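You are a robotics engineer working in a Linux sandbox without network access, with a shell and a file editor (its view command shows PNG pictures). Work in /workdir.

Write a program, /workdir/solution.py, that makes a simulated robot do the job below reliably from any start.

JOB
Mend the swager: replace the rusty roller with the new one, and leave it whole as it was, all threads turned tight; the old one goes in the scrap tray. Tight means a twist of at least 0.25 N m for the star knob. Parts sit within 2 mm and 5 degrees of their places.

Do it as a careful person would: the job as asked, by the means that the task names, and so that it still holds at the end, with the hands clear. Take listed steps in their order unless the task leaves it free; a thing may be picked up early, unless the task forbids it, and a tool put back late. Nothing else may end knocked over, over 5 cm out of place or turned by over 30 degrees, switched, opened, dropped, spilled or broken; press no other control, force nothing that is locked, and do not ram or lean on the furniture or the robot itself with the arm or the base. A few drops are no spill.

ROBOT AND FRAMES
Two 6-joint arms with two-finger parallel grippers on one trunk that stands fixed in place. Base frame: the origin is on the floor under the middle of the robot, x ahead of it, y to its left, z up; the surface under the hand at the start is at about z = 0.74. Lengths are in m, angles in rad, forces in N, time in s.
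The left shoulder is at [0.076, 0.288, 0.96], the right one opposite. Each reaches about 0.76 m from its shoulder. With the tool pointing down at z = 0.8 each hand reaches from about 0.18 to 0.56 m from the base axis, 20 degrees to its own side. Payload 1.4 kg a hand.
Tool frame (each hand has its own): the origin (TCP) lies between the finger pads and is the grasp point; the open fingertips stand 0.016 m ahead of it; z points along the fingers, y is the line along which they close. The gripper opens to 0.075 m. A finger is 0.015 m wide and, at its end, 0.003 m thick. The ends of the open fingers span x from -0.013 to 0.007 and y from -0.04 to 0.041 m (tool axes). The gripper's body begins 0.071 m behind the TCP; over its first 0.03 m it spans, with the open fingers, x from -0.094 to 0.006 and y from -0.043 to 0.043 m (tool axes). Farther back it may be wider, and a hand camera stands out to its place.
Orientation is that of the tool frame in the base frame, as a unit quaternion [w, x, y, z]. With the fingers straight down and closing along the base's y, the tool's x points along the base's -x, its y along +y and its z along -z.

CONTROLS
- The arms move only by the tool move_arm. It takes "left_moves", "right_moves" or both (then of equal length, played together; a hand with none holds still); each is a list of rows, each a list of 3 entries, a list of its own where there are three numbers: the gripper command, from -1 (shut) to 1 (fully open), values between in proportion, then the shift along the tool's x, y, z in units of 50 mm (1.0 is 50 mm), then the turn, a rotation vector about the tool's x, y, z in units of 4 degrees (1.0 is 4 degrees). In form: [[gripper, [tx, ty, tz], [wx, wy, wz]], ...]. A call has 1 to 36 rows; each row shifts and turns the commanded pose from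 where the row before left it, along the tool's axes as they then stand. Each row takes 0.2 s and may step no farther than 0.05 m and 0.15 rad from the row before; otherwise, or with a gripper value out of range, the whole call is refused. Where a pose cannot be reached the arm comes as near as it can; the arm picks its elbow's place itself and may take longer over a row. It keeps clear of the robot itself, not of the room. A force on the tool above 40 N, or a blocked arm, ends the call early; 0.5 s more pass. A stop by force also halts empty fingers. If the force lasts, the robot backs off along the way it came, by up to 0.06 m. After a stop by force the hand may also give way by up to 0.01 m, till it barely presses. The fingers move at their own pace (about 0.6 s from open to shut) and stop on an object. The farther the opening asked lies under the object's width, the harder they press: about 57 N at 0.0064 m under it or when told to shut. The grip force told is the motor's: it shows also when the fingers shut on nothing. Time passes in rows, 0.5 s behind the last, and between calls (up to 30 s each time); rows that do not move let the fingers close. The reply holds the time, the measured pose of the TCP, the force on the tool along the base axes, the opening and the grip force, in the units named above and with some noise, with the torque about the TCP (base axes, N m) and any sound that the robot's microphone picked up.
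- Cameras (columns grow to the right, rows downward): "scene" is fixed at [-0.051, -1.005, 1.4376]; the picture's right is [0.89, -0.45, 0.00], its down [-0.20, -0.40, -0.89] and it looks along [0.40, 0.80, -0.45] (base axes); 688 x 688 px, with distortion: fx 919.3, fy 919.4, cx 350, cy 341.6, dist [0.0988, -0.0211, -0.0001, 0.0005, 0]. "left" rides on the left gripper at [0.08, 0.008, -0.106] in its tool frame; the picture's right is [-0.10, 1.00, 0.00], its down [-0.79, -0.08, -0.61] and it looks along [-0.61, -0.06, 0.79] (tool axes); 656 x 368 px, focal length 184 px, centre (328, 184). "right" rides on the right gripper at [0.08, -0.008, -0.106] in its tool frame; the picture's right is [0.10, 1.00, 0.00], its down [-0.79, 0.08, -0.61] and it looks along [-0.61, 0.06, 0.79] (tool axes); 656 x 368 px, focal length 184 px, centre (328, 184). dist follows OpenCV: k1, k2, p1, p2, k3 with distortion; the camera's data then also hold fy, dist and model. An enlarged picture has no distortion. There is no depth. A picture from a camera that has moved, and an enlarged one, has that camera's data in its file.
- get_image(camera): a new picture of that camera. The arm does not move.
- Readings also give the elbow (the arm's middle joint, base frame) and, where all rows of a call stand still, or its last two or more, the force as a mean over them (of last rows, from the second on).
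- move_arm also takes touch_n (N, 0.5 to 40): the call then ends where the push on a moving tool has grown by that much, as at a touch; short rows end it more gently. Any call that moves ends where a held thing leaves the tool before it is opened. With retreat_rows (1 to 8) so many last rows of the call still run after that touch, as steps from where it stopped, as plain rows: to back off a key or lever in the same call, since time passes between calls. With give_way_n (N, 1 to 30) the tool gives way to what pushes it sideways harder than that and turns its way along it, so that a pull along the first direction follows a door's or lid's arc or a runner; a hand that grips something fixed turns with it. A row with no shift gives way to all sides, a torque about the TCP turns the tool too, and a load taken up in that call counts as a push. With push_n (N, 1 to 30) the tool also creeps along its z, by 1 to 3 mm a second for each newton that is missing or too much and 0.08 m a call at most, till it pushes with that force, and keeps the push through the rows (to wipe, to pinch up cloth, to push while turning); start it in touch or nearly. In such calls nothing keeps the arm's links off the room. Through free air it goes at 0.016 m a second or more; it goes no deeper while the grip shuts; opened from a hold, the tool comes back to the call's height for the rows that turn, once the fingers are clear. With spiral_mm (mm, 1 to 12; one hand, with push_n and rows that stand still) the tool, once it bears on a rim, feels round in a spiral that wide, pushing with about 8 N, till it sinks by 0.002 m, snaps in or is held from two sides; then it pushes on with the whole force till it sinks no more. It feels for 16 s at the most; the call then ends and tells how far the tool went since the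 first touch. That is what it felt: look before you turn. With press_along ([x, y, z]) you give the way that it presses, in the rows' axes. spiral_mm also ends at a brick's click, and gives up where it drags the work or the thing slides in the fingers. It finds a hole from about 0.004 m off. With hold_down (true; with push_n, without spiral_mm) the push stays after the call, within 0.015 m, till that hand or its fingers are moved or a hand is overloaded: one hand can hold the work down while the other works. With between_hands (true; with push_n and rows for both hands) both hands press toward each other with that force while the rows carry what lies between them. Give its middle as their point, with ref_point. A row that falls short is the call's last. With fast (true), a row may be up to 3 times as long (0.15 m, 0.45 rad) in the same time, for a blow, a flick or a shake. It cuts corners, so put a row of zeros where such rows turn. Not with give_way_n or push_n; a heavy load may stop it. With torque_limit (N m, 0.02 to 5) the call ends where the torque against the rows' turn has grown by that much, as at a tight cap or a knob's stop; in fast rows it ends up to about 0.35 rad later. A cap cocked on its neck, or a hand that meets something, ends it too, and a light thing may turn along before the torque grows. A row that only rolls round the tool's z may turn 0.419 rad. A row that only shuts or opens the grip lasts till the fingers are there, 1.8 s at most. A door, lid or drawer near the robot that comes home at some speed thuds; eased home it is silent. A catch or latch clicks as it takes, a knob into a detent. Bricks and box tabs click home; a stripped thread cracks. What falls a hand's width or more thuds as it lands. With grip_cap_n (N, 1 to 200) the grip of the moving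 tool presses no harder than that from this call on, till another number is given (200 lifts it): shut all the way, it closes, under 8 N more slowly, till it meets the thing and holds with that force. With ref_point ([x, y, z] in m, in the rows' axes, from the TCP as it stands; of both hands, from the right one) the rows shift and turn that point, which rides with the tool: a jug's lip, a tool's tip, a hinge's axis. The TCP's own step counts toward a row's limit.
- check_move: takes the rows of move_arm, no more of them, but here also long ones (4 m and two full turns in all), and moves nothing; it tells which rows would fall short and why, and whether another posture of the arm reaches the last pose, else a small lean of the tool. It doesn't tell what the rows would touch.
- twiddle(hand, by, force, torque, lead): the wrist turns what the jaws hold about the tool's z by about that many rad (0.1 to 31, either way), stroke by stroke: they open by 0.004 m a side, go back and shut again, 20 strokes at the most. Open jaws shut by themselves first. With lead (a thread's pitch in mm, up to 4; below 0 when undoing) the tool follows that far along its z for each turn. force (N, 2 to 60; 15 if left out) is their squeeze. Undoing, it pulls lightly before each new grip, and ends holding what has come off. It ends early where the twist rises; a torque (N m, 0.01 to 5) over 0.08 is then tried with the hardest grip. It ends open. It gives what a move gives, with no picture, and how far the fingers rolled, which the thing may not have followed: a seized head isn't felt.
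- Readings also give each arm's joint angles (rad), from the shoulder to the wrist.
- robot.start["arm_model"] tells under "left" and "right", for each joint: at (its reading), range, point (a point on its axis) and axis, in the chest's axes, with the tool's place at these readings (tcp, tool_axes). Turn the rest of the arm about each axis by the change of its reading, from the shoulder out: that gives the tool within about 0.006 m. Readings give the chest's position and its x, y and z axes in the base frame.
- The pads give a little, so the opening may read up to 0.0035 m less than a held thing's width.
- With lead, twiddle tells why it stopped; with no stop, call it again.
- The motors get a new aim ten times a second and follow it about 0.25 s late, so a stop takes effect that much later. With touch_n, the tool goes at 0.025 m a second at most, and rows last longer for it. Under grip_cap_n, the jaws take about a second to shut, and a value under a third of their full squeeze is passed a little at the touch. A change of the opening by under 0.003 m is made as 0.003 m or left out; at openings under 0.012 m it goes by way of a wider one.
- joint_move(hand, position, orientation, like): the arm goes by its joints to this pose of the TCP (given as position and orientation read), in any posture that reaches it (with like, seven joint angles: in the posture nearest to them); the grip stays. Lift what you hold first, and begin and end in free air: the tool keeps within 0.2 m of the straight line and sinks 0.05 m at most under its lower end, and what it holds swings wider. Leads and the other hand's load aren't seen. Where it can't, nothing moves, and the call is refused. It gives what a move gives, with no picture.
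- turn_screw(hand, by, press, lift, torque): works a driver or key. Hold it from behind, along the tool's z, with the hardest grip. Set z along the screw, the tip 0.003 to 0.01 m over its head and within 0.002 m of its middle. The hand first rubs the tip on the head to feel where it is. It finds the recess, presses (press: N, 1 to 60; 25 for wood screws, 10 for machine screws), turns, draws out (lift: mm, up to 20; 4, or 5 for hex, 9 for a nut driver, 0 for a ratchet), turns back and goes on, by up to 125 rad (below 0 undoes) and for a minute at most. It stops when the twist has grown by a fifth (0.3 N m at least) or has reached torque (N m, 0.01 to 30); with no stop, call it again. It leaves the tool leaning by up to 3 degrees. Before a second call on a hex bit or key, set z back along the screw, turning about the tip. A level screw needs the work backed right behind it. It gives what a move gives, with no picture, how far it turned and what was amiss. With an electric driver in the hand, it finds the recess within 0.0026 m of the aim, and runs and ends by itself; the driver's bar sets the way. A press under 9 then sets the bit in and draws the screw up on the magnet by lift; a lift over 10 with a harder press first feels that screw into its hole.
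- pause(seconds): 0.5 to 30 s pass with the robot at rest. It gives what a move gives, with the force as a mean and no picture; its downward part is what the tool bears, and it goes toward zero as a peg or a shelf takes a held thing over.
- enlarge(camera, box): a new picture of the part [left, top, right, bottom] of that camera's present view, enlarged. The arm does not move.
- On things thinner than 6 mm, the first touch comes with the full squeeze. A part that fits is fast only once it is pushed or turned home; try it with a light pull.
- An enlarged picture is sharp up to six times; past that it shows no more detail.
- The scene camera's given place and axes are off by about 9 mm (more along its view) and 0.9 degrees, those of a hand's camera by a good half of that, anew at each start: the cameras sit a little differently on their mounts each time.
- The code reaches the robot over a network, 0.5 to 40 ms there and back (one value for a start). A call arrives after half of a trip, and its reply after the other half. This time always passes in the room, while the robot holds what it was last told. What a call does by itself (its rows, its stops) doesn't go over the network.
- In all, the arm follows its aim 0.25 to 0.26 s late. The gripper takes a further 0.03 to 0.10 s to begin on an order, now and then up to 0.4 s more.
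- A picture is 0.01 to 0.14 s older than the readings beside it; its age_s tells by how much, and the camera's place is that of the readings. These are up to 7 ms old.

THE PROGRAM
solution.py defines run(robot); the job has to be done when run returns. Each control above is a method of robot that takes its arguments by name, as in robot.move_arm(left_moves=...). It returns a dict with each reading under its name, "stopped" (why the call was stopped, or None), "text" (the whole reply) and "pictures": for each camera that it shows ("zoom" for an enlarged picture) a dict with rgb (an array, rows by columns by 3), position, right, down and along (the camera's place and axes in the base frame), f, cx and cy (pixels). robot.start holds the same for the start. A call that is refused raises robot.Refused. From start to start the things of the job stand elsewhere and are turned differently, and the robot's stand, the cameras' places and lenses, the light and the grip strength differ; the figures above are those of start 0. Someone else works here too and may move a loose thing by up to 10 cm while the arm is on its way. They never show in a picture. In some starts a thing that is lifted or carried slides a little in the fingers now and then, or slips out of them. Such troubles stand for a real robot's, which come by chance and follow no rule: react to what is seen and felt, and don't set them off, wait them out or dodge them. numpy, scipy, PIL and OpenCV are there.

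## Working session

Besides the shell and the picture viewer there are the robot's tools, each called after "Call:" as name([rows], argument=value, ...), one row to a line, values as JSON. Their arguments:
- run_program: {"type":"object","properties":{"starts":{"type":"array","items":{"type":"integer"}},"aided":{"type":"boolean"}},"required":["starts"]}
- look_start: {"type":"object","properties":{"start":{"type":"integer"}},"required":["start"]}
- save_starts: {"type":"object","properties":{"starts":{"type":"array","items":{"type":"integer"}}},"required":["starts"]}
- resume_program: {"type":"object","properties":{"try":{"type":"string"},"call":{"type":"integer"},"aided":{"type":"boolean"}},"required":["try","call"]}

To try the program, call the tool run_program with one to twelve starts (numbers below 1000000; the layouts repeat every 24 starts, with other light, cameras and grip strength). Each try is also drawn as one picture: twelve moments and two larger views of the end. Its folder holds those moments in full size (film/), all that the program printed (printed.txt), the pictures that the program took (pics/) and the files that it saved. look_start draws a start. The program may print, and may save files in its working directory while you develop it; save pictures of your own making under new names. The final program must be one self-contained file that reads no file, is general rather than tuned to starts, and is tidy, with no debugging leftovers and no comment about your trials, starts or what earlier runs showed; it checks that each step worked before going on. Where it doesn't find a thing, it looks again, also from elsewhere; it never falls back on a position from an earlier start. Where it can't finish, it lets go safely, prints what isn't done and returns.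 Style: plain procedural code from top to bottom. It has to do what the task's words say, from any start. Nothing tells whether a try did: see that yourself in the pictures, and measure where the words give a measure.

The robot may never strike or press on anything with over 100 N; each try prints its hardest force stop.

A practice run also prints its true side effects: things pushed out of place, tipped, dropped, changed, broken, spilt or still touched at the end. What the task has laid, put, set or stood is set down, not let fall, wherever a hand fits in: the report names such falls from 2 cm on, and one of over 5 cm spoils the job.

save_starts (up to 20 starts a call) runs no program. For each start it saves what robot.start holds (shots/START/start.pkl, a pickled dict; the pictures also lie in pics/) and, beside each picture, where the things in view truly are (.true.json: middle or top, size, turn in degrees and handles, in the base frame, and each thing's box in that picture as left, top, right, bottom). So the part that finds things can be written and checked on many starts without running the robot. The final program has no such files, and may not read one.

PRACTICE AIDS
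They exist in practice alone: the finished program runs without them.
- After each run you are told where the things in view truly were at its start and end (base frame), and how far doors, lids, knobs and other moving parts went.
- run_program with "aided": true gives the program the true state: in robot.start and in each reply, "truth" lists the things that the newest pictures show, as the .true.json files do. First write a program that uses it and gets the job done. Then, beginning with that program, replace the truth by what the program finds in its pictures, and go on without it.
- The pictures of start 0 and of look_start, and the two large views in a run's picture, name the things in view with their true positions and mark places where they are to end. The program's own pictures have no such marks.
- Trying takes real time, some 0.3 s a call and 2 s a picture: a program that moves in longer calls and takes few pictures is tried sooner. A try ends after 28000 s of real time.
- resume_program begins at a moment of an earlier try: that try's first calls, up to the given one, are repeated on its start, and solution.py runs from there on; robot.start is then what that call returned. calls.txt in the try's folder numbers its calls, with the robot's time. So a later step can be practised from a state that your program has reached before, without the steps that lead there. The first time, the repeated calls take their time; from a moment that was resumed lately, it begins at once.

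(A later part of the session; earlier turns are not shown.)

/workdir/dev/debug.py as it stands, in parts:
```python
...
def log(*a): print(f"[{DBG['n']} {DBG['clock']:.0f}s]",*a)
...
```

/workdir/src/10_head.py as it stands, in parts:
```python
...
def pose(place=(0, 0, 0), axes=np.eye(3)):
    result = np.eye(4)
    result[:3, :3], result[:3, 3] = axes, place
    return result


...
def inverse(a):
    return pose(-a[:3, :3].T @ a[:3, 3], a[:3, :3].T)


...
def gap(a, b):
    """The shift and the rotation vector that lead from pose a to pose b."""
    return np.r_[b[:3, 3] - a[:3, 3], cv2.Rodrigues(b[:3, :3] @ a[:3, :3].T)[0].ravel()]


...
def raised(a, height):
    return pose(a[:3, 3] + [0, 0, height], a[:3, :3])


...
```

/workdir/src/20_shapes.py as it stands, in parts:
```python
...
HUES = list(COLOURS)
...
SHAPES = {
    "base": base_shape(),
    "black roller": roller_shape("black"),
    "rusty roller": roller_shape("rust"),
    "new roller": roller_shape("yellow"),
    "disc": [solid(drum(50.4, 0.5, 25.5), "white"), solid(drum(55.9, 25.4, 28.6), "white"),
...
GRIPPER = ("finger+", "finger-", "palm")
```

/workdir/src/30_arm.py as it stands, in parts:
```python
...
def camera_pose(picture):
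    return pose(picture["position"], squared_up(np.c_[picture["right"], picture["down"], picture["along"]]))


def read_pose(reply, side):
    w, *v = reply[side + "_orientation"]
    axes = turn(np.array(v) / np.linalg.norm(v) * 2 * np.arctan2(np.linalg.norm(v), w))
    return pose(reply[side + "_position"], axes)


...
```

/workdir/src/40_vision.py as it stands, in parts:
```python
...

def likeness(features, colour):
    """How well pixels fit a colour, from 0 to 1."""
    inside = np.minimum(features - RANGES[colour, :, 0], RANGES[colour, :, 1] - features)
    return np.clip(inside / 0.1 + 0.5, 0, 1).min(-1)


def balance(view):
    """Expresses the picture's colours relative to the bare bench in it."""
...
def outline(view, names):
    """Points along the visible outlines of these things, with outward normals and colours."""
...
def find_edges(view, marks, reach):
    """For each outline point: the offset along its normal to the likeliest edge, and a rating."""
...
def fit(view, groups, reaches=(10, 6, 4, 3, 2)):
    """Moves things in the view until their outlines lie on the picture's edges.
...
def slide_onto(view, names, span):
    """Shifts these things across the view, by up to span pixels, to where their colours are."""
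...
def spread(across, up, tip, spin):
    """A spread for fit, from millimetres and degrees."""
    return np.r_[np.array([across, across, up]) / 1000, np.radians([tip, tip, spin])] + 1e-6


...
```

View /workdir/start0/pics/000_scene.png

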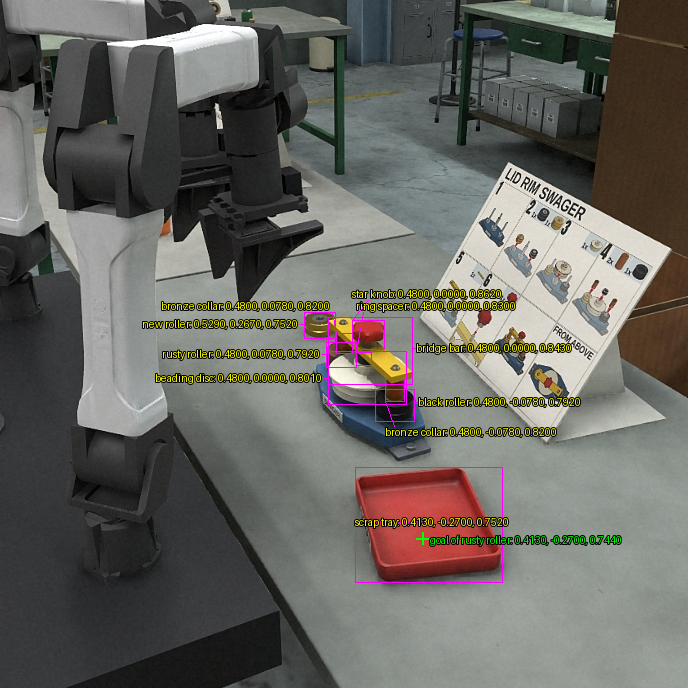

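```bash
cd /workdir; cat runs/007_start5/printed.txt; cat runs/007_start11/printed.txt; ls runs/007_start11/pics runs/006_start0 runs/006_start0/pics; cat dev/v0.py
```

```text
[3 3s]    fit palm [ 0.18 -0.52  6.65  0.24 -0.11  0.1 ] f528 palm:0.00/74 finger-:0.88/113 finger+:0.93/113
[3 3s] mount [ 2.12  0.15 -4.89 -0.24  0.11 -0.1 ]
[6 6s]    fit palm [ 2.04  0.09  1.   -0.64  0.03 -0.02] f525 palm:0.00/79 finger-:0.74/121 finger+:0.90/106
[6 6s] mount [ 0.06 -3.84  0.85  0.64 -0.03  0.02]
[9 8s]    fit base [-5.25 -0.46  8.66  1.53 -0.76  2.25] f560 far_collar:0.90/20 rusty_roller:1.00/6 black_roller:0.69/42 spacer:0.33/12 base:0.82/118 bar:0.99/97 disc:0.95/59 collar:1.00/8
[9 8s]    sight right innov [ 2.61 15.51 -1.83 -1.53  0.76 -2.25] left [ 0.01  0.53  0.48 -0.08  0.07 -0.08]
[9 8s] base [-487.7   -13.79 -739.36   -0.01   -0.      2.41]
[17 18s] settled [-0.43 -0.69 -1.47 -0.15  0.09 -0.03]
[18 18s]    fit base [-5.91  6.72  0.08  0.54 -0.    0.12] f380 far_collar:0.74/23 rusty_roller:1.00/23 black_roller:0.66/56 spacer:0.67/15 base:0.95/108 bar:0.93/190 disc:0.98/95 collar:0.93/14
[18 18s]    sight right innov [ 5.91 -4.7   0.01 -0.54  0.   -0.12] left [ 0.02  0.3   0.05 -0.1   0.01 -0.02]
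[27 28s] settled [ 0.47 -1.54 -1.62 -0.11  0.07 -0.2 ]
[28 28s]    fit base [-1.63 -1.68 -0.71  0.02  0.36 -0.08] f381 far_collar:0.76/25 rusty_roller:0.94/54 black_roller:0.78/40 spacer:0.95/20 base:0.91/132 bar:0.92/229 disc:0.99/116 collar:0.90/31
[28 28s]    sight right innov [ 0.55  1.72  0.67 -0.02 -0.36  0.08] left [-0.18  0.19  0.01 -0.06 -0.09 -0.  ]
[37 40s] settled [ 1.16  0.56  4.53  0.28 -0.22 -0.  ]
[38 40s]    fit base [-0.01  3.19  0.13  0.22 -0.68  0.19] f341 black_roller:0.59/22 base:0.84/77 bar:0.96/144 disc:0.98/111
[38 40s]    sight right innov [ 1.93 -2.56 -0.08 -0.22  0.68 -0.19] left [ 0.82 -0.15 -0.01 -0.    0.33 -0.05]
[46 50s] settled [-0.34 -0.01  0.43 -0.1  -0.14  0.07]
[47 50s]    fit base [ 1.24 -2.44 -0.92 -0.12  0.12 -0.22] f309 far_collar:0.83/30 rusty_roller:0.92/13 black_roller:0.81/63 spacer:0.67/12 base:0.95/130 bar:0.97/123 disc:0.86/70 collar:0.73/15
[47 50s]    sight right innov [-1.27  2.12  0.75  0.12 -0.12  0.22] left [-0.05  0.05  0.04 -0.01 -0.04  0.05]
[55 59s] settled [ 0.03  0.05 -0.38  0.05  0.07  0.07]
[56 59s]    fit base [-2.16  1.31 -0.1   0.03  0.18  0.5 ] f413 far_collar:0.91/34 rusty_roller:1.00/2 black_roller:0.80/46 spacer:0.74/19 base:0.97/78 bar:1.00/64 disc:0.71/48 collar:1.00/6
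[56 59s]    sight right innov [ 0.9  -0.55 -0.11 -0.03 -0.18 -0.5 ] left [-0.43  0.41 -0.07 -0.04 -0.12 -0.34]
[65 69s] settled [ 0.33  0.17  0.22  0.27 -0.1  -0.03]
[66 69s]    fit base [-0.13 -0.43  1.51 -0.24  0.41 -0.24] f454 far_collar:1.00/26 black_roller:0.44/62 base:0.84/141 disc:0.36/33
[66 69s]    sight right innov [ 0.11 -0.27 -2.71  0.24 -0.41  0.24] left [ 0.25 -0.33 -1.07  0.2  -0.46  0.17]
[75 80s] settled [ 0.02 -0.01 -3.37 -0.21  0.1   0.03]
[76 80s]    fit base [ 0.32  0.37 -0.61  0.17  0.13 -0.04] f357 far_collar:0.62/21 rusty_roller:1.00/21 black_roller:0.46/41 spacer:0.57/14 base:0.73/91 bar:0.97/204 disc:0.96/109 collar:0.92/12
[76 80s]    sight right innov [-0.72  0.17  0.61 -0.17 -0.13  0.04] left [-0.24  0.16  0.04 -0.07 -0.1   0.01]
[77 81s] [-482.89   -7.35 -741.04   -0.06   -0.04    1.76] [-1.33 -0.45  0.28  1.21  0.59 -0.91] [ 0.   -0.02 -0.   -0.06 -0.07 -0.  ]
[81 86s]    fit base [  8.82  -5.37 -11.11   0.09   1.99   0.54] f551 far_collar:0.88/8 rusty_roller:0.95/39 black_roller:0.69/13 spacer:0.69/13 base:0.81/118 bar:1.00/95 disc:0.88/58 collar:1.00/19
[81 86s]    sight left innov [-15.35  17.47   0.3   -0.09  -1.99  -0.54] left [-0.55  0.3  -0.7  -0.05 -0.17 -0.03]
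[81 86s] base [-490.2     7.18 -741.09   -0.     -0.     -1.31]
[89 96s] settled [ 0.43  0.37 -0.65  0.15 -0.04  0.09]
[90 96s]    fit base [-4.56 -6.52  2.   -0.43  0.16 -0.01] f380 far_collar:0.93/15 rusty_roller:0.89/55 black_roller:0.91/23 spacer:0.77/13 base:0.96/117 bar:0.98/183 disc:0.98/94 collar:1.00/22
[90 96s]    sight left innov [ 3.99  4.99 -2.02  0.43 -0.16  0.01] left [-0.14 -0.27  0.04  0.1  -0.04  0.01]
[94 102s] settled [ 0.28  0.14 -0.4  -0.06  0.1  -0.01]
[95 102s]    fit base [-0.6   3.56 -0.33  0.13  0.3   0.09] f384 far_collar:0.78/27 rusty_roller:0.92/38 black_roller:0.80/51 spacer:0.84/19 base:0.91/161 bar:0.91/221 disc:0.97/114 collar:0.96/24
[95 102s]    sight left innov [-0.3  -3.17  0.3  -0.13 -0.3  -0.09] left [-0.15 -0.21 -0.01  0.06 -0.07  0.01]
[104 114s] settled [-0.83  0.02 -2.38  0.06  0.05 -0.01]
[105 114s]    fit base [-0.61 -2.76 -0.52 -0.16 -0.42 -0.03] f352 rusty_roller:0.83/24 base:0.82/77 bar:0.97/143 disc:0.97/114
[105 114s]    sight left innov [1.86 2.27 0.53 0.16 0.42 0.03] left [ 0.59  0.06  0.04  0.02  0.24 -0.03]
[114 124s] settled [ 0.6  -0.09 -0.39 -0.01 -0.05 -0.1 ]
[115 124s]    fit base [ 1.22 -0.62 -0.33  0.02  0.14 -0.12] f322 far_collar:0.88/17 rusty_roller:0.86/59 black_roller:0.85/13 spacer:0.69/13 base:0.95/131 bar:0.99/124 disc:0.86/69 collar:0.93/28
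[115 124s]    sight left innov [-1.73  0.66  0.28 -0.02 -0.14  0.12] left [-0.2   0.05  0.13  0.01 -0.06  0.05]
[120 130s] settled [-0.25 -0.17  0.35  0.01 -0.07  0.07]
[121 130s]    fit base [ 0.36  1.32 -0.45 -0.06  0.13 -0.08] f424 far_collar:0.50/2 rusty_roller:0.90/42 spacer:0.80/15 base:0.97/75 bar:1.00/46 disc:0.66/41 collar:0.91/32
[121 130s]    sight left innov [-0.76 -1.57  0.38  0.06 -0.13  0.08] left [-0.39 -0.29  0.12  0.08 -0.09  0.12]
[130 141s] settled [ 0.06  0.16  0.01 -0.14 -0.05  0.03]
[131 141s]    fit base [ 0.05 -0.27  0.68  0.29  0.11  0.42] f467 rusty_roller:0.71/65 base:0.86/149 disc:0.63/30 collar:0.95/21
[131 141s]    sight left innov [ 0.59  1.38 -1.42 -0.29 -0.11 -0.42] left [ 0.73  0.59 -0.62 -0.17 -0.15 -0.32]
[138 149s] settled [ 0.14 -0.17  0.01  0.08 -0.18  0.24]
[139 149s]    fit base [-0.16 -0.07 -0.34 -0.16  0.05 -0.04] f356 far_collar:0.82/11 rusty_roller:0.89/55 black_roller:0.82/22 spacer:0.57/14 base:0.78/98 bar:1.00/198 disc:0.96/106 collar:0.95/22
[139 149s]    sight left innov [-0.01 -0.43  0.35  0.16 -0.05  0.04] left [-0.08 -0.12  0.03  0.05 -0.03 -0.  ]
[140 150s] [-489.76    0.32 -739.53    0.01   -0.01   -0.41] [-0.36 -0.94  0.66 -1.99  0.7  -2.01] [ 0.   -0.02 -0.01 -0.04 -0.1  -0.  ]
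[141 154s] real time 113
[3 3s]    fit palm [-0.75 -0.5   7.38  0.46 -0.22 -0.01] f529 palm:0.00/78 finger+:0.91/115 finger-:0.92/113
[3 3s] mount [ 2.66  1.42 -5.83 -0.46  0.22  0.01]
[6 6s]    fit palm [ 5.41 -2.9  -6.91  1.56 -0.26 -0.79] f525 palm:0.25/77 finger+:0.25/117 finger-:0.20/121
[8 7s]    fit palm [ 5.81 -0.91 -7.67  0.28 -0.27 -0.14] f525 palm:0.41/76 finger+:0.30/118 finger-:0.28/119
[10 9s]    fit palm [ 2.51 -3.16 -5.46  0.06 -0.16 -0.13] f525 palm:0.47/75 finger+:0.33/120 finger-:0.31/118
Traceback (most recent call last):
  File "solution.py", line 745, in run
    try: _run(Spy(robot))
         ~~~~^^^^^^^^^^^^
  File "solution.py", line 688, in run
    calibrate_camera(arm); log('mount',mmdeg(gap(arm['given mount'],arm['mount'])))
    ~~~~~~~~~~~~~~~~^^^^^
  File "solution.py", line 629, in calibrate_camera
    raise Trouble("the %s camera does not see its fingers" % arm["side"])
<run_path>.Trouble: the right camera does not see its fingers
[10 9s] real time 8
runs/006_start0:
calls.txt
film
film.png
log.pkl
pics
printed.txt
solution.py

runs/006_start0/pics:
000_left.json
000_left.png
000_right.json
000_right.png
000_scene.json
000_scene.png
005_zoom.json
005_zoom.png
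007_zoom.json
007_zoom.png
009_zoom.json
009_zoom.png
012_zoom.json
012_zoom.png
018_zoom.json
018_zoom.png
020_zoom.json
020_zoom.png
023_zoom.json
023_zoom.png
025_zoom.json
025_zoom.png

runs/007_start11/pics:
000_left.json
000_left.png
000_right.json
000_right.png
000_scene.json
000_scene.png
003_zoom.json
003_zoom.png
007_zoom.json
007_zoom.png
009_zoom.json
009_zoom.png
011_zoom.json
011_zoom.png
# offline geometry fitting tools
import numpy as np, cv2, pickle
from scipy.spatial import ConvexHull
from scipy.ndimage import map_coordinates
from kin import *
np.set_printoptions(precision=3,suppress=True,linewidth=200)
COL=['grey','blue','yellow','red','rust','white','black']
GREY,BLUE,YELLOW,RED,RUST,WHITE,BLACK=range(7)
def solid(v,colour):
    v=np.asarray(v,float); h=ConvexHull(v)
    f=np.repeat(np.arange(len(h.simplices)),3); k=np.tile(np.arange(3),len(h.simplices)); g=h.neighbors[f,k]
    n=h.equations[:,:3]
    keep=(f<g)&((n[f]*n[g]).sum(1)<0.99999)
    f,k,g=f[keep],k[keep],g[keep]
    e=np.c_[h.simplices[f,(k+1)%3],h.simplices[f,(k+2)%3]]
    pl=np.unique(h.equations.round(7),axis=0)
    c=(v.max(0)+v.min(0))/2
    return dict(v=v,e=e,f1=h.equations[f],f2=h.equations[g],planes=pl,colour=colour,c=c,r=np.linalg.norm(v-c,axis=1).max())
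def lathe(prof,x=0,y=0,n=40):
    a=np.arange(n)*2*np.pi/n; k=1+0.66*(1-np.cos(np.pi/n))
    return np.vstack([np.c_[x+r*k*np.cos(a),y+r*k*np.sin(a),np.full(n,z)] for r,z in prof])/1000
def prism(poly,z0,z1):
    return np.array([[x,y,z] for z in (z0,z1) for x,y in poly])/1000
def rect(x0,x1,y0,y1): return [(x0,y0),(x1,y0),(x1,y1),(x0,y1)]
def campose(p): 
    U,_,V=np.linalg.svd(np.c_[p['right'],p['down'],p['along']]); return T_(U@V,p['position'])
def inv(T): return T_(T[:3,:3].T,-T[:3,:3].T@T[:3,3])
def app(T,P): return P@T[:3,:3].T+T[:3,3]
def proj(p,P): return P[...,:2]/P[...,2:]*p['f']+[p['cx']-.5,p['cy']-.5]
def rays(p,uv): return np.c_[(uv-[p['cx']-.5,p['cy']-.5])/p['f'],np.ones(len(uv))]
def cast(items,R):
    depth=np.full(len(R),np.inf); who=np.full(len(R),-1); n2=(R*R).sum(1)
    for i,(s,T) in enumerate(items):
        c=app(T,s['c']); m=np.nonzero(c@c-(R@c)**2/n2<s['r']**2)[0]
        if not len(m): continue
        N=s['planes'][:,:3]@T[:3,:3].T; d=N@T[:3,3]-s['planes'][:,3]
        k=R[m]@N.T; t=d/np.where(np.abs(k)<1e-12,1e-12,k)
        near=np.where(k<0,t,-np.inf).max(1); far=np.where(k>=0,t,np.inf).min(1)
        hit=(near<far)&(near>0)&(near<depth[m]); depth[m[hit]]=near[hit]; who[m[hit]]=i
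    return depth,who
def outline(p,items,gap=5,side=2.0):
    H,W=p['rgb'].shape[:2]; out=[]
    for i,(s,T) in enumerate(items):
        eye=np.r_[inv(T)[:3,3],1]; a=s['f1']@eye>0; b=s['f2']@eye>0
        e=s['e'][a!=b]; V=app(T,s['v']); e=e[(V[e,2]>0.02).all(1)]
        if not len(e): continue
        A,B=V[e[:,0]],V[e[:,1]]; ua,ub=proj(p,A),proj(p,B); L=np.linalg.norm(ub-ua,axis=1)
        cum=np.r_[0,np.cumsum(L)]; at=np.arange(gap/2,cum[-1],gap); k=np.searchsorted(cum,at)-1; t=(at-cum[k])/L[k]
        t=t*A[k,2]/(t*A[k,2]+(1-t)*B[k,2])
        P=A[k]+t[:,None]*(B[k]-A[k]); uv=proj(p,P); d=(ub-ua)[k]/L[k,None]; n=np.c_[d[:,1],-d[:,0]]
        c=app(T,s['v'].mean(0)); m=np.cross(A[k],B[k]); n=m[:,:2]/np.linalg.norm(m[:,:2],axis=1)[:,None]*-np.sign(m@c)[:,None]
        ok=(uv>4).all(1)&(uv<[W-5,H-5]).all(1)
        out.append(np.c_[np.full(len(k),i),e[k],t,P,uv,n][ok])
    o=np.vstack(out); i=o[:,0].astype(int); uv=o[:,7:9]; n=o[:,9:11]
    di,wi=cast(items,rays(p,uv-0.4*n)); do,wo=cast(items,rays(p,uv+side*n))
    col=np.array([s['colour'] for s,T in items]+[GREY])
    ok=(wi==i)&(do>o[:,6]-0.004)&(col[wi]!=col[wo])
    return dict(i=i[ok],a=o[ok,1].astype(int),b=o[ok,2].astype(int),t=o[ok,3],P=o[ok,4:7],uv=uv[ok],n=n[ok],cin=col[wi][ok],cout=col[wo][ok],back=wo[ok])
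def white_ref(rgb):
    x=rgb.reshape(-1,3)[::7].astype(float); m=x.max(1); s=(m-x.min(1))/(m+1)
    return np.median(x[(s<0.2)&(m>45)],axis=0)
def sig(x): return 1/(1+np.exp(-np.clip(x,-30,30)))
def classes(rgb,ref):
    x=cv2.GaussianBlur(rgb.astype(np.float32),(0,0),0.8)/ref.astype(np.float32)+0.04
    r,g,b=x[...,0],x[...,1],x[...,2]; v=x.max(2)
    rg=np.log(r/g); gb=np.log(g/b); rb=rg+gb
    blue=sig((-rb-0.28)/0.07)*sig((v-0.22)/0.04)
    warm=sig((rb-0.35)/0.08)*sig((v-0.17)/0.03)
    hue=rg/np.maximum(rb,0.05)
    yellow=warm*sig((0.33-hue)/0.05); red=warm*sig((hue-0.85)/0.05); rust=np.maximum(warm-yellow-red,0)
    rest=np.clip(1-blue-warm,0,1)
    black=rest*sig((0.42-v)/0.05); w=sig((v-1.15)/0.08)
    grey=(rest-black)*(1-0.85*w); white=(rest-black)*(0.3+0.7*w)
    return np.stack([grey,blue,yellow,red,rust,white,black],-1)
def search(p,o,reach):
    d=np.arange(-reach-4,reach+4.1,1.0); uv=o['uv'][:,None]+d[None,:,None]*o['n'][:,None]
    X=uv[...,0].astype(np.float32); Y=uv[...,1].astype(np.float32)
    prof=cv2.remap(p['smooth'],X,Y,cv2.INTER_CUBIC,borderMode=cv2.BORDER_REPLICATE)
    xi=np.clip(np.rint(X).astype(int),0,p['rgb'].shape[1]-1); yi=np.clip(np.rint(Y).astype(int),0,p['rgb'].shape[0]-1)
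    pin=p['cls'][yi,xi,o['cin'][:,None]]; pin_o=p['cls'][yi,xi,o['cout'][:,None]]
    g=np.linalg.norm(prof[:,2:]-prof[:,:-2],axis=2)[:,2:-2]   # centred on d[3:-3]
    K=len(d)-8; sl=lambda A,k:A[:,4+k:4+k+K]
    ins=(sl(pin,-2)+sl(pin,-3))/2; outs=(sl(pin,2)+sl(pin,3))/2; oth=(sl(pin_o,2)+sl(pin_o,3))/2
    gm=g[:,1:-1]; peak=(gm>=g[:,:-2])&(gm>g[:,2:])
    sc=peak*np.clip(ins-outs+0.1,0,1)*(0.4+0.6*oth)*gm/(gm+0.15)
    k=(sc*np.exp(-0.5*(d[4:-4]/(0.8*reach))**2)).argmax(1); j=np.arange(len(k))
    a,b,c=g[j,k],g[j,k+1],g[j,k+2]
    off=d[4+k]+np.clip(0.5*(a-c)/np.minimum(a-2*b+c,-1e-6),-.5,.5)
    return off,sc[j,k]
def prep(p,ref=None):
    if ref is None: ref=white_ref(p['rgb'])
    p['cls']=classes(p['rgb'],ref); p['smooth']=cv2.GaussianBlur(p['rgb'].astype(np.float32)/ref.astype(np.float32),(0,0),0.8); return p
def twist(x,c):
    R=rotv(x[3:]); return T_(R,c-R@c+x[:3])
def jac(p,P,n,c):
    g=p['f']/P[:,2:]*np.c_[n,-(n*P[:,:2]).sum(1)/P[:,2]]
    return np.c_[g,np.cross(P-c,g)]
def coarse(p,sol,T):
    H,W=p['rgb'].shape[:2]; st=6; pad=20
    u,v=np.meshgrid(np.arange(W//st)*st+st/2,np.arange(H//st)*st+st/2)
    _,w=cast([(s,T) for s in sol],rays(p,np.c_[u.ravel(),v.ravel()])); col=np.array([s['colour'] for s in sol]+[GREY])[w].reshape(u.shape)
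    cl=cv2.resize(p['cls'][:H//st*st,:W//st*st],(W//st,H//st),interpolation=cv2.INTER_AREA); sc=0
    for c in (BLUE,YELLOW,RUST):
        sc=sc+cv2.matchTemplate(cv2.copyMakeBorder(cl[...,c].copy(),pad,pad,pad,pad,cv2.BORDER_CONSTANT),(col==c).astype(np.float32),cv2.TM_CCORR)
    iy,ix=np.unravel_index(sc.argmax(),sc.shape); du,dv=(ix-pad)*st,(iy-pad)*st
    c=app(T,np.array([0,0,0.06])); c2=c+np.r_[du,dv,0]/p['f']*c[2]
    w=np.cross(c,c2)/np.linalg.norm(c)/np.linalg.norm(c2)
    return T_(rotv(w),[0,0,0])@T
def fitcam(p,sol,T,reaches=(20,14,10,6,4,3,3),use=None):
    for reach in reaches:
        o=outline(p,[(s,T) for s in sol]); off,w=search(p,o,reach)
        if use is not None: w=w*use[o['i']]
        c=app(T,np.array([0,0,0.06])); J=jac(p,o['P'],o['n'],c); x=np.zeros(6)
        for it in range(6):
            r=off-J@x; ww=w/(1+(r/(reach*(0.5 if it<2 else 0.2)))**2)
            x=np.linalg.solve(J.T@(J*ww[:,None])+np.diag(1/np.array([.01]*3+[.05]*3)**2),J.T@(ww*off))
        T=twist(x,c)@T
    return T,o,off-J@x,w
def draw(p,o,r=None,w=None,k=2):
    im=cv2.resize(p['rgb'],None,fx=k,fy=k,interpolation=cv2.INTER_CUBIC)
    im=np.clip(im*(120/np.median(im)),0,255).astype(np.uint8)
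    for j,uv in enumerate(o['uv']):
        c=(0,255,0) if r is None or (w[j]>0.1 and abs(r[j])<1) else ((255,0,255) if w[j]>0.1 else (0,255,255))
        cv2.circle(im,tuple(np.rint(((uv+.5)*k-.5)*8).astype(int)),8,c,-1,cv2.LINE_AA,3)
    return im
```

```bash
cd /workdir; cat runs/006_start0/solution.py | head -60; cat runs/007_start11/pics/007_zoom.json; cat runs/007_start11/calls.txt | cut -c1-200; cat dev/fin.py; nproc; free -g
```

```text
import numpy as np
from scipy.spatial.transform import Rotation as Rot
IDX=[0,1,3,4,5,6]
def rotv(v): return Rot.from_rotvec(v).as_matrix()
def logR(R): return Rot.from_matrix(R).as_rotvec()
def quat(q): return Rot.from_quat([q[1],q[2],q[3],q[0]]).as_matrix()
def T_(R,p):
    T=np.eye(4); T[:3,:3]=R; T[:3,3]=p; return T
def make_arm(start,h):
    m=start['arm_model'][h]
    c=np.array(start['chest position'])
    ax=np.array(m['axis'])[IDX]; ax/=np.linalg.norm(ax,axis=1)[:,None]
    U,_,V=np.linalg.svd(np.array(m['tool_axes']).T)
    return dict(at=np.array(m['at'])[IDX],rng=np.array(m['range'])[IDX],pt=np.array(m['point'])[IDX]+c,ax=ax,T0=T_(U@V,np.array(m['tcp'])+c))
def fk(a,q,full=False):
    T=np.eye(4); P=[];A=[]
    for i in range(6):
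        P.append(T[:3,:3]@a['pt'][i]+T[:3,3]); A.append(T[:3,:3]@a['ax'][i])
        R=rotv(a['ax'][i]*(q[i]-a['at'][i]))
        T=T@T_(R,a['pt'][i]-R@a['pt'][i])
    T=T@a['T0']
    if not full: return T
    P=np.array(P);A=np.array(A)
    J=np.vstack([np.cross(A,T[:3,3]-P).T,A.T])
    return T,J,P
def ik(a,T,q,n=40):
    q=np.array(q,float)
    for _ in range(n):
        F,J,_p=fk(a,q,True)
        e=np.r_[T[:3,3]-F[:3,3],logR(T[:3,:3]@F[:3,:3].T)]
        if np.abs(e).max()<1e-6: break
        d=np.linalg.solve(J.T@J+1e-6*np.eye(6),J.T@e)
        q=np.clip(q+d*min(1,0.4/np.abs(d).max()),a['rng'][:,0],a['rng'][:,1])
    return q,np.linalg.norm(e[:3])+0.1*np.linalg.norm(e[3:])
def pose(r,h): return T_(quat(r[h+'_orientation']),r[h+'_position'])
def tool_R(yaw,tilt):
    return rotv([0,0,yaw])@rotv([0,-tilt,0])@np.diag([-1.,1,-1])
def rows_to(T0,T1,g,step=0.03,ang=0.12,n=None):
    w=logR(T0[:3,:3].T@T1[:3,:3]); d=T1[:3,3]-T0[:3,3]
    if n is None: n=max(1,int(np.ceil(max(np.linalg.norm(d)/step,np.linalg.norm(w)/ang))))
    rows=[]
    for i in range(n):
        R=T0[:3,:3]@rotv(w*i/n)
        rows.append([g,(R.T@d/n/0.05).tolist(),(w/n/np.radians(4)).tolist()])
    return rows
import pickle
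def run(robot):
    st=robot.start; log=[]
    arms={h:make_arm(st,h) for h in ('left','right')}
    C={h:pose(st,h) for h in arms}; last=[st]
    def go(h,T,g=1.0):
        r=robot.move_arm(**{h+'_moves':rows_to(C[h],T,g)+[[g,[0,0,0],[0,0,0]]]*4}); C[h]=T.copy(); last[0]=r
    def shot(cam,box,tag,h):
        z=robot.enlarge(camera=cam,box=box)['pictures']['zoom']
        log.append(dict(tag=tag,cam=cam,hand=h,zoom=z,read={k:v for k,v in last[0].items() if k!='pictures'}))
    for h,s in (('left',1),('right',-1)):
        T=C[h].copy(); T[2,3]=1.0; go(h,T)
        home=T_(tool_R(s*0.1,-0.1),[0.27,s*0.30,0.90 if s>0 else 0.93]); go(h,home)
        for g in (1,0.0,-1):
            go(h,home,g); shot(h,[198,130,458,276],'finger',h)
{"position": [0.1976, -0.3025, 1.0501], "right": [0.0024, 0.9999, 0.0109], "down": [0.8442, -0.0079, 0.5359], "along": [0.536, 0.0079, -0.8442], "f": 525.3, "cx": 340.8, "cy": 185.4, "age_s": 0.047}1 1.0 s move_arm
2 2.9 s move_arm
3 2.9 s enlarge
4 4.0 s move_arm
5 5.9 s move_arm
6 5.9 s enlarge
7 7.1 s move_arm
8 7.1 s enlarge
9 8.7 s move_arm
10 8.7 s enlarge
from v0 import *
import glob
from PIL import Image
G=dict(z0=16,xf0=5.0,xb0=-6,t0=2.5,zr=14.5,xf=6.5,z1=-5,zb1=-1,xb1=-21.5,t1=6.5,z2=-42,xb2=-58,t2=18.5,i2=2.6,dx2=0.,dt=0.)
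def fmodel(g):
    s0=[(g['xf0'],0,g['z0']),(g['xb0'],0,g['z0']),(g['xf0'],g['t0'],g['z0']),(g['xb0'],g['t0'],g['z0']),(g['xf'],0,g['zr']),(g['xf'],g['t0']+g['dt'],g['zr'])]
    s1=[(g['xf'],0,g['z1']),(g['xb1'],0,g['zb1']),(g['xf'],g['t1'],g['z1']),(g['xb1'],5,g['zb1'])]
    s2=[(g['xf'],g['i2'],g['z2']),(g['xb2'],g['i2'],g['z2']),(g['xf']+g['dx2'],g['t2'],g['z2']),(g['xb2'],12,g['z2'])]
    return [np.array(s0+s1)/1000,np.array(s1+s2)/1000]
def fitems(V,w,X):
    out=[]
    for s in (1,-1):
        for v in V: out.append((solid(v*[1,s,1]+[0,s*w/2,0],BLACK),X))
    return out
def nominal(h):
    s=1 if h=='left' else -1
    return None
if __name__=='__main__':
    groups=[]
    for f in sorted(glob.glob('../runs/006*/log.pkl')):
        L=pickle.load(open(f,'rb'))['log']
        for h in ('left','right'):
            ls=[l for l in L if l['tag']=='finger' and l['hand']==h]
            groups.append(dict(h=h,pics=[prep(dict(l['zoom'])) for l in ls],w=[l['read'][h+'_width'] for l in ls],X0=inv(campose(ls[0]['zoom']))@pose(ls[0]['read'],h)))
            groups[-1]['X']=groups[-1]['X0'].copy()
    for g in groups[:4]: print(inv(g['X0'])[:3].ravel())
    keys=list(G); nk=len(keys); G0=dict(G); SG=dict(z0=.01,z2=.01,zr=.5,dx2=.3,dt=.3)
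    for reach in (40,30,20,12,8,6,6,5,4,3,3,2,2,2):
        V=fmodel(G); A=np.vstack(V); off0=[0,len(V[0])]*2
        dV=np.stack([(np.vstack(fmodel({**G,k:G[k]+.01}))-A)/.01 for k in keys],-1)
        Js=[];offs=[];ws=[];os_=[];x0=[G0[k]-G[k] for k in keys]
        for j,g in enumerate(groups):
            D=g['X0']@inv(g['X']); x0+=list(D[:3,3])+list(logR(D[:3,:3]))
            for p,w in zip(g['pics'],g['w']):
                o=outline(p,fitems(V,w,g['X'])); zt=app(inv(g['X']),o['P'])[:,2]; o={k:v[(zt>-0.030)&(o['uv'][:,1]<300)] for k,v in o.items()}
                off,wt=search(p,o,reach); Jc=jac(p,o['P'],o['n'],np.zeros(3)); t=o['t'][:,None,None]; b=np.array(off0)[o['i']]
                dP=((1-t)*dV[b+o['a']]+t*dV[b+o['b']])*np.c_[np.ones(len(b)),np.where(o['i']<2,1,-1),np.ones(len(b))][:,:,None]
                J=np.zeros((len(off),nk+6*len(groups))); J[:,:nk]=np.einsum('ni,nik->nk',Jc[:,:3]@g['X'][:3,:3],dP); J[:,nk+6*j:nk+6*j+6]=Jc
                Js.append(J);offs.append(off);ws.append(wt);os_.append(o)
        J=np.vstack(Js);off=np.concatenate(offs);w=np.concatenate(ws); x=np.zeros(J.shape[1]); x0=np.array(x0)
        pr=1/np.r_[[SG.get(k,3 if reach<13 else .3) for k in keys],np.tile([.004]*3+[.005]*3,len(groups))]**2
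        for it in range(6):
            r=off-J@x; ww=w/(1+(r/(reach*(0.5 if it<2 else 0.2)))**2); H=J.T@(J*ww[:,None])+np.diag(pr); x=np.linalg.solve(H,J.T@(ww*off)+pr*x0)
        G={k:G[k]+x[i] for i,k in enumerate(keys)}
        for j,g in enumerate(groups): g['X']=twist(x[nk+6*j:nk+6*j+6],np.zeros(3))@g['X']
        r=off-J@x; print(reach,np.mean((w>.1)&(np.abs(r)<1)).round(3),np.median(np.abs(r[w>.1])).round(3))
    s=np.sqrt(np.diag(np.linalg.inv(H)))
    print(', '.join(f'{k}={G[k]:.2f}({s[i]:.2f})' for i,k in enumerate(keys)))
    E=np.array([np.r_[(inv(g['X'])[:3,3]-inv(g['X0'])[:3,3])*1000,np.degrees(logR(g['X'][:3,:3].T@g['X0'][:3,:3]))] for g in groups]); print(E.round(2),E.mean(0),E.std(0))
    pickle.dump(G,open('/tmp/fin.pkl','wb'))
    sp=np.cumsum([len(o) for o in offs])[:-1]; rs=np.split(r,sp); ws=np.split(w,sp); pics=[p for g in groups for p in g['pics']]
    Image.fromarray(np.hstack([draw(pics[k],os_[k],rs[k],ws[k])[100:,200:1100] for k in (6,10)])).save('/tmp/a.png')
2
               total        used        free      shared  buff/cache   available
Mem:               3           0           3           0           0           3
Swap:              0           0           0
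```

View /workdir/runs/007_start11/pics/007_zoom.png

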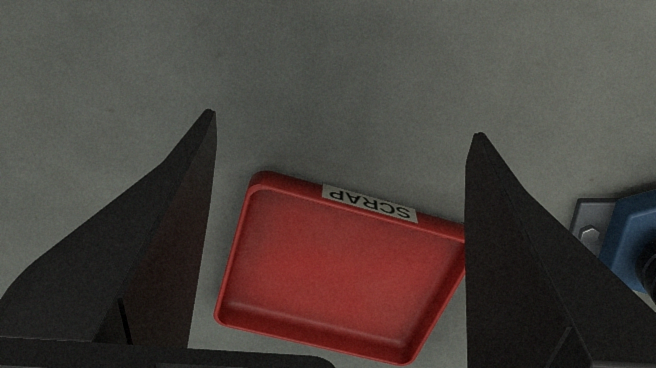

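```bash
cd /workdir; cat > dev/off.py <<'EOF'
# offline helpers: exec the sources, rebuild views from saved pictures
import glob, json, pickle, sys
import numpy as np, cv2
from PIL import Image
exec(''.join(open(f).read() for f in sorted(glob.glob('/workdir/src/*.py'))))
np.set_printoptions(precision=2, suppress=True, linewidth=200)
def mmdeg(six): return np.r_[six[:3]*1000, np.degrees(six[3:])].round(2)
def overlay(view, names=None, k=2, reach=3):
    im=cv2.resize(view['rgb'],None,fx=k,fy=k,interpolation=cv2.INTER_CUBIC)
    im=np.clip(im*(115/max(np.median(im),30)),0,255).astype(np.uint8)
    m=outline(view,set(view['poses']) if names is None else names)
    if len(m['points']):
        off,r=find_edges(view,m,reach)
        for uv,o,w in zip(m['pixels'],off,r):
            c=(0,255,0) if w>.1 and abs(o)<1.3 else ((255,0,255) if w>.1 else (0,255,255))
            cv2.circle(im,tuple(np.rint(((uv+.5)*k-.5)*8).astype(int)),7,c,-1,cv2.LINE_AA,3)
    return im
def load(run):
    d=pickle.load(open(run+'/dbg.pkl','rb'))
    for v in d['views']:
        f=sorted(glob.glob(run+'/pics/%03d_*.png'%(v['n']+v.get('shift',0))))
        v['file']=f[0] if f else None
    return d
def pic(v, before=False):
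    w=dict(v); w['rgb']=np.array(Image.open(v['file']).convert('RGB')); w['poses']=dict(v['before' if before else 'poses']); balance(w); return w
def save(ims,name='/tmp/a.png',cols=1):
    if not isinstance(ims,list): ims=[ims]
    while len(ims)%cols: ims.append(np.zeros_like(ims[0]))
    Image.fromarray(np.vstack([np.hstack(ims[i:i+cols]) for i in range(0,len(ims),cols)])).save(name)
EOF
ls runs/007_start5/pics | grep png | head -30; python - <<'EOF'
import pickle
d=pickle.load(open('/workdir/runs/007_start5/dbg.pkl','rb')); print([v['n'] for v in d['views']])
d=pickle.load(open('/workdir/runs/007_start11/dbg.pkl','rb')); print([v['n'] for v in d['views']])
EOF
ls runs/007_start11/pics; cat runs/007_start5/calls.txt | head -30
```

```text
000_left.png
000_right.png
000_scene.png
003_zoom.png
007_zoom.png
009_right.png
010_zoom.png
021_zoom.png
033_zoom.png
045_zoom.png
055_zoom.png
066_zoom.png
078_zoom.png
089_zoom.png
095_left.png
096_zoom.png
106_zoom.png
112_zoom.png
124_zoom.png
136_zoom.png
143_zoom.png
154_zoom.png
163_zoom.png
[3, 6, 9, 18, 28, 38, 47, 56, 66, 76, 81, 90, 95, 105, 115, 121, 131, 139]
[3, 6, 8, 10]
000_left.json
000_left.png
000_right.json
000_right.png
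000_scene.json
000_scene.png
003_zoom.json
003_zoom.png
007_zoom.json
007_zoom.png
009_zoom.json
009_zoom.png
011_zoom.json
011_zoom.png
1 1.0 s move_arm
2 2.8 s move_arm
3 2.8 s enlarge
4 3.8 s move_arm
5 5.8 s move_arm
6 5.8 s enlarge
7 7.9 s move_arm
8 7.9 s get_image
9 8.1 s enlarge
10 10.9 s move_arm
11 11.9 s move_arm
12 12.8 s move_arm
13 13.8 s move_arm
14 14.7 s move_arm
15 15.7 s move_arm
16 16.6 s move_arm
17 17.6 s move_arm
18 17.6 s enlarge
19 18.7 s move_arm
20 21.2 s move_arm
21 22.4 s move_arm
22 23.4 s move_arm
23 24.3 s move_arm
24 25.3 s move_arm
25 26.2 s move_arm
26 27.1 s move_arm
27 28.1 s move_arm
28 28.1 s enlarge
29 29.2 s move_arm
30 33.3 s move_arm
```

```bash
cd /workdir; python - <<'EOF'
import re
s=open('dev/off.py').read()
s=s.replace('''    for v in d['views']:
        f=sorted(glob.glob(run+'/pics/%03d_*.png'%(v['n']+v.get('shift',0))))
        v['file']=f[0] if f else None
''','''    calls=[int(l.split()[0]) for l in open(run+'/calls.txt') if 'enlarge' in l or 'get_image' in l]
    files=sorted((f for f in glob.glob(run+'/pics/*.png') if '/000_' not in f),key=lambda f:int(f.split('/')[-1].split('_')[0]))
    for v in d['views']:
        v['file']=files[v['p']-1] if 'p' in v else files[calls.index(v['n'])]
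''')
open('dev/off.py','w').write(s)
EOF
cat > dev/t_fin.py <<'EOF'
from off import *
import time
cases=[]
for r in ('007_start5','007_start11'):
    for v in load('/workdir/runs/'+r)['views']:
        if v['groups'][0][0][0]=='palm':
            w=pic(v,True); w['poses']={n:w['poses'][n] for n in GRIPPER}; 
            s='left' if v['n']==3 else 'right'
            cases.append((r+s,w,s,0.0752))
for f in sorted(glob.glob('/workdir/runs/006*/log.pkl')):
    L=pickle.load(open(f,'rb'))['log']
    for l in L:
        if l['tag']=='finger' and l['read'][l['hand']+'_width']>0.07:
            z=l['zoom']; w={'rgb':z['rgb'],'f':z['f'],'centre':np.array([z['cx'],z['cy']])-.5,'eye':raised(camera_pose(z),-.74)}
            cases.append((f[14:26]+l['hand'],w,l['hand'],l['read'][l['hand']+'_width']))
M={}
for h in ('left','right'):
    st=pickle.load(open('/workdir/shots/0/start.pkl','rb')); M[h]=inverse(read_pose(st,h))@camera_pose(st['pictures'][h])
ims=[]
for name,view,h,width in cases:
    t=time.time(); res=[]
    for nearer in (0,0.008,-0.008):
        tool=pose([0,0,-nearer])@inverse(M[h])
        view['poses']={"finger+": tool @ pose([0, width / 2, 0]), "palm": tool,"finger-": tool @ pose([0, -width / 2, 0])}
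        if 'features' not in view: balance(view)
        slide_onto(view,GRIPPER[:2],70)
        tips = [((n,), np.array([1e-6, 2e-4, 1e-6, 1e-6, 1e-6, 1e-6])) for n in GRIPPER[:2]]
        view["poses"]["palm"] = view["poses"]["finger+"] @ pose([0, -width / 2, 0])
        SHAPES['palm'][0]['colour']=HUES.index('steel')
        shares,_=fit(view, [(GRIPPER[::-1], spread(8, 8, 0.25, 0.25))] + tips, (24, 16, 10, 6, 4, 3, 2))
        print(name,nearer,[round(shares[n][0],2) for n in GRIPPER[:2]],mmdeg(gap(M[h],inverse(view['poses']['palm']))),round(time.time()-t,2))
    ims.append(overlay(view))
save([ims[3],ims[6]])
EOF
cd dev; python t_fin.py
```

```text
007_start5left 0 [np.float64(0.92), np.float64(0.87)] [ 1.54 -0.34 -4.96 -0.27  0.17 -0.02] 0.04
007_start5left 0.008 [np.float64(0.92), np.float64(0.88)] [ 1.52 -0.34 -4.92 -0.27  0.17 -0.02] 0.08
007_start5left -0.008 [np.float64(0.92), np.float64(0.87)] [ 1.58 -0.34 -5.01 -0.27  0.16 -0.03] 0.11
007_start5right 0 [np.float64(0.86), np.float64(0.72)] [-1.06 -4.14  0.69  0.53 -0.02  0.12] 0.03
007_start5right 0.008 [np.float64(0.87), np.float64(0.72)] [-1.08 -4.12  0.71  0.53 -0.01  0.13] 0.07
007_start5right -0.008 [np.float64(0.85), np.float64(0.72)] [-1.04 -4.14  0.65  0.53 -0.02  0.12] 0.1
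007_start11left 0 [np.float64(0.9), np.float64(0.92)] [ 2.29  1.61 -6.11 -0.41  0.27 -0.04] 0.03
007_start11left 0.008 [np.float64(0.89), np.float64(0.92)] [ 2.26  1.62 -6.07 -0.41  0.27 -0.03] 0.07
007_start11left -0.008 [np.float64(0.89), np.float64(0.91)] [ 2.31  1.61 -6.14 -0.41  0.26 -0.04] 0.1
007_start11right 0 [np.float64(0.93), np.float64(0.87)] [ 0.52 -1.21 -9.87  0.29  0.46  0.05] 0.03
007_start11right 0.008 [np.float64(0.91), np.float64(0.88)] [ 0.5  -1.2  -9.84  0.29  0.46  0.05] 0.06
007_start11right -0.008 [np.float64(0.9), np.float64(0.87)] [ 0.56 -1.21 -9.92  0.29  0.46  0.05] 0.1
007_start11right 0 [np.float64(0.89), np.float64(0.83)] [ 0.45 -1.32 -9.83  0.25  0.48  0.03] 0.03
007_start11right 0.008 [np.float64(0.9), np.float64(0.82)] [ 0.42 -1.32 -9.79  0.24  0.48  0.03] 0.07
007_start11right -0.008 [np.float64(0.89), np.float64(0.81)] [  0.56  -1.38 -10.04   0.24   0.47   0.01] 0.1
007_start11right 0 [np.float64(0.73), np.float64(0.85)] [ 0.64 -1.2  -9.81  0.31  0.4   0.04] 0.03
007_start11right 0.008 [np.float64(0.72), np.float64(0.85)] [ 0.62 -1.2  -9.77  0.31  0.4   0.04] 0.07
007_start11right -0.008 [np.float64(0.72), np.float64(0.86)] [ 0.68 -1.18 -9.85  0.31  0.4   0.04] 0.1
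006_start0/lleft 0 [np.float64(0.89), np.float64(0.9)] [ 1.36 -0.59 -4.68  0.01  0.26 -0.2 ] 0.04
006_start0/lleft 0.008 [np.float64(0.89), np.float64(0.9)] [ 1.35 -0.58 -4.66  0.01  0.25 -0.19] 0.08
006_start0/lleft -0.008 [np.float64(0.89), np.float64(0.9)] [ 1.39 -0.58 -4.72  0.01  0.25 -0.2 ] 0.11
006_start0/lright 0 [np.float64(0.8), np.float64(0.91)] [ 0.88  3.3  -0.32  0.13 -0.12  0.15] 0.04
006_start0/lright 0.008 [np.float64(0.8), np.float64(0.9)] [ 0.85  3.29 -0.29  0.13 -0.11  0.14] 0.08
006_start0/lright -0.008 [np.float64(0.81), np.float64(0.9)] [ 0.9   3.3  -0.34  0.13 -0.12  0.14] 0.11
006_start12/left 0 [np.float64(0.92), np.float64(0.88)] [ 1.06 -0.69 -0.67  0.38  0.24 -0.39] 0.05
006_start12/left 0.008 [np.float64(0.92), np.float64(0.88)] [ 1.05 -0.71 -0.64  0.38  0.23 -0.4 ] 0.08
006_start12/left -0.008 [np.float64(0.93), np.float64(0.89)] [ 1.07 -0.7  -0.7   0.38  0.24 -0.4 ] 0.12
006_start12/right 0 [np.float64(0.91), np.float64(0.89)] [-2.59 -3.41 -2.42  0.75  0.16 -0.17] 0.05
006_start12/right 0.008 [np.float64(0.91), np.float64(0.89)] [-2.59 -3.38 -2.38  0.76  0.16 -0.17] 0.09
006_start12/right -0.008 [np.float64(0.91), np.float64(0.89)] [-2.57 -3.43 -2.45  0.75  0.16 -0.18] 0.12
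006_start16/left 0 [np.float64(0.91), np.float64(0.89)] [-1.44 -0.62  3.06 -0.12  0.56 -0.25] 0.05
006_start16/left 0.008 [np.float64(0.92), np.float64(0.89)] [-1.47 -0.62  3.1  -0.12  0.56 -0.25] 0.08
006_start16/left -0.008 [np.float64(0.91), np.float64(0.89)] [-1.42 -0.62  3.02 -0.12  0.56 -0.26] 0.12
006_start16/right 0 [np.float64(0.9), np.float64(0.88)] [ 5.37 -2.18  2.05  0.4   0.17  0.11] 0.05
006_start16/right 0.008 [np.float64(0.89), np.float64(0.89)] [ 5.34 -2.18  2.09  0.4   0.17  0.11] 0.08
006_start16/right -0.008 [np.float64(0.9), np.float64(0.88)] [ 5.39 -2.18  2.01  0.4   0.17  0.12] 0.12
006_start17/left 0 [np.float64(0.93), np.float64(0.92)] [-4.27  2.23 -1.59 -0.44  0.11  0.01] 0.05
006_start17/left 0.008 [np.float64(0.93), np.float64(0.92)] [-4.28  2.21 -1.58 -0.44  0.11  0.01] 0.08
006_start17/left -0.008 [np.float64(0.93), np.float64(0.92)] [-4.25  2.23 -1.62 -0.43  0.11  0.01] 0.12
006_start17/right 0 [np.float64(0.84), np.float64(0.86)] [-0.39 -0.13 -4.91  0.04 -0.07  0.11] 0.05
006_start17/right 0.008 [np.float64(0.85), np.float64(0.86)] [-0.42 -0.12 -4.85  0.05 -0.07  0.11] 0.08
006_start17/right -0.008 [np.float64(0.84), np.float64(0.86)] [-0.36 -0.13 -4.96  0.04 -0.07  0.11] 0.11
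006_start2/lleft 0 [np.float64(0.93), np.float64(0.88)] [-0.48 -1.   -0.47 -0.29  0.22 -0.13] 0.05
006_start2/lleft 0.008 [np.float64(0.93), np.float64(0.89)] [-0.51 -1.   -0.45 -0.29  0.23 -0.13] 0.08
006_start2/lleft -0.008 [np.float64(0.92), np.float64(0.88)] [-0.46 -1.01 -0.5  -0.29  0.22 -0.14] 0.12
006_start2/lright 0 [np.float64(0.92), np.float64(0.88)] [ 4.93  2.12  1.14  0.71  0.45 -0.16] 0.05
006_start2/lright 0.008 [np.float64(0.92), np.float64(0.88)] [ 4.9   2.11  1.18  0.71  0.45 -0.17] 0.08
006_start2/lright -0.008 [np.float64(0.93), np.float64(0.87)] [ 4.96  2.11  1.09  0.71  0.45 -0.16] 0.11
006_start22/left 0 [np.float64(0.9), np.float64(0.93)] [ 3.42 -6.67 -5.42 -0.4  -0.08  0.36] 0.05
006_start22/left 0.008 [np.float64(0.9), np.float64(0.93)] [ 3.4  -6.67 -5.41 -0.4  -0.07  0.36] 0.08
006_start22/left -0.008 [np.float64(0.9), np.float64(0.93)] [ 3.45 -6.66 -5.46 -0.4  -0.08  0.36] 0.11
006_start22/right 0 [np.float64(0.88), np.float64(0.98)] [-5.3   5.    4.66  0.35 -0.03 -0.36] 0.05
006_start22/right 0.008 [np.float64(0.9), np.float64(1.0)] [-5.36  5.02  4.74  0.35 -0.02 -0.35] 0.08
006_start22/right -0.008 [np.float64(0.89), np.float64(0.99)] [-5.28  5.01  4.63  0.35 -0.03 -0.36] 0.11
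006_start8/lleft 0 [np.float64(0.9), np.float64(0.91)] [-4.57 -0.93 -0.52  0.28  0.63 -0.28] 0.05
006_start8/lleft 0.008 [np.float64(0.9), np.float64(0.91)] [-4.59 -0.92 -0.5   0.28  0.64 -0.28] 0.09
006_start8/lleft -0.008 [np.float64(0.9), np.float64(0.9)] [-4.53 -0.94 -0.57  0.28  0.63 -0.28] 0.12
006_start8/lright 0 [np.float64(0.86), np.float64(0.95)] [ 1.67  7.87 -4.39  0.03  0.3  -0.05] 0.05
006_start8/lright 0.008 [np.float64(0.86), np.float64(0.95)] [ 1.64  7.87 -4.35  0.03  0.31 -0.05] 0.09
006_start8/lright -0.008 [np.float64(0.87), np.float64(0.95)] [ 1.67  7.86 -4.38  0.03  0.3  -0.05] 0.12
006_start9/lleft 0 [np.float64(0.9), np.float64(0.91)] [-1.25  4.15  5.38 -0.31  0.27 -0.19] 0.05
006_start9/lleft 0.008 [np.float64(0.9), np.float64(0.91)] [-1.27  4.16  5.4  -0.31  0.27 -0.18] 0.09
006_start9/lleft -0.008 [np.float64(0.89), np.float64(0.92)] [-1.23  4.16  5.35 -0.31  0.27 -0.18] 0.13
006_start9/lright 0 [np.float64(0.87), np.float64(0.95)] [-14.26  -1.98   6.07  -0.02  -0.05   0.19] 0.05
006_start9/lright 0.008 [np.float64(0.88), np.float64(0.95)] [-14.29  -1.98   6.1   -0.02  -0.05   0.19] 0.09
006_start9/lright -0.008 [np.float64(0.88), np.float64(0.94)] [-14.24  -1.98   6.04  -0.01  -0.06   0.2 ] 0.13
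```

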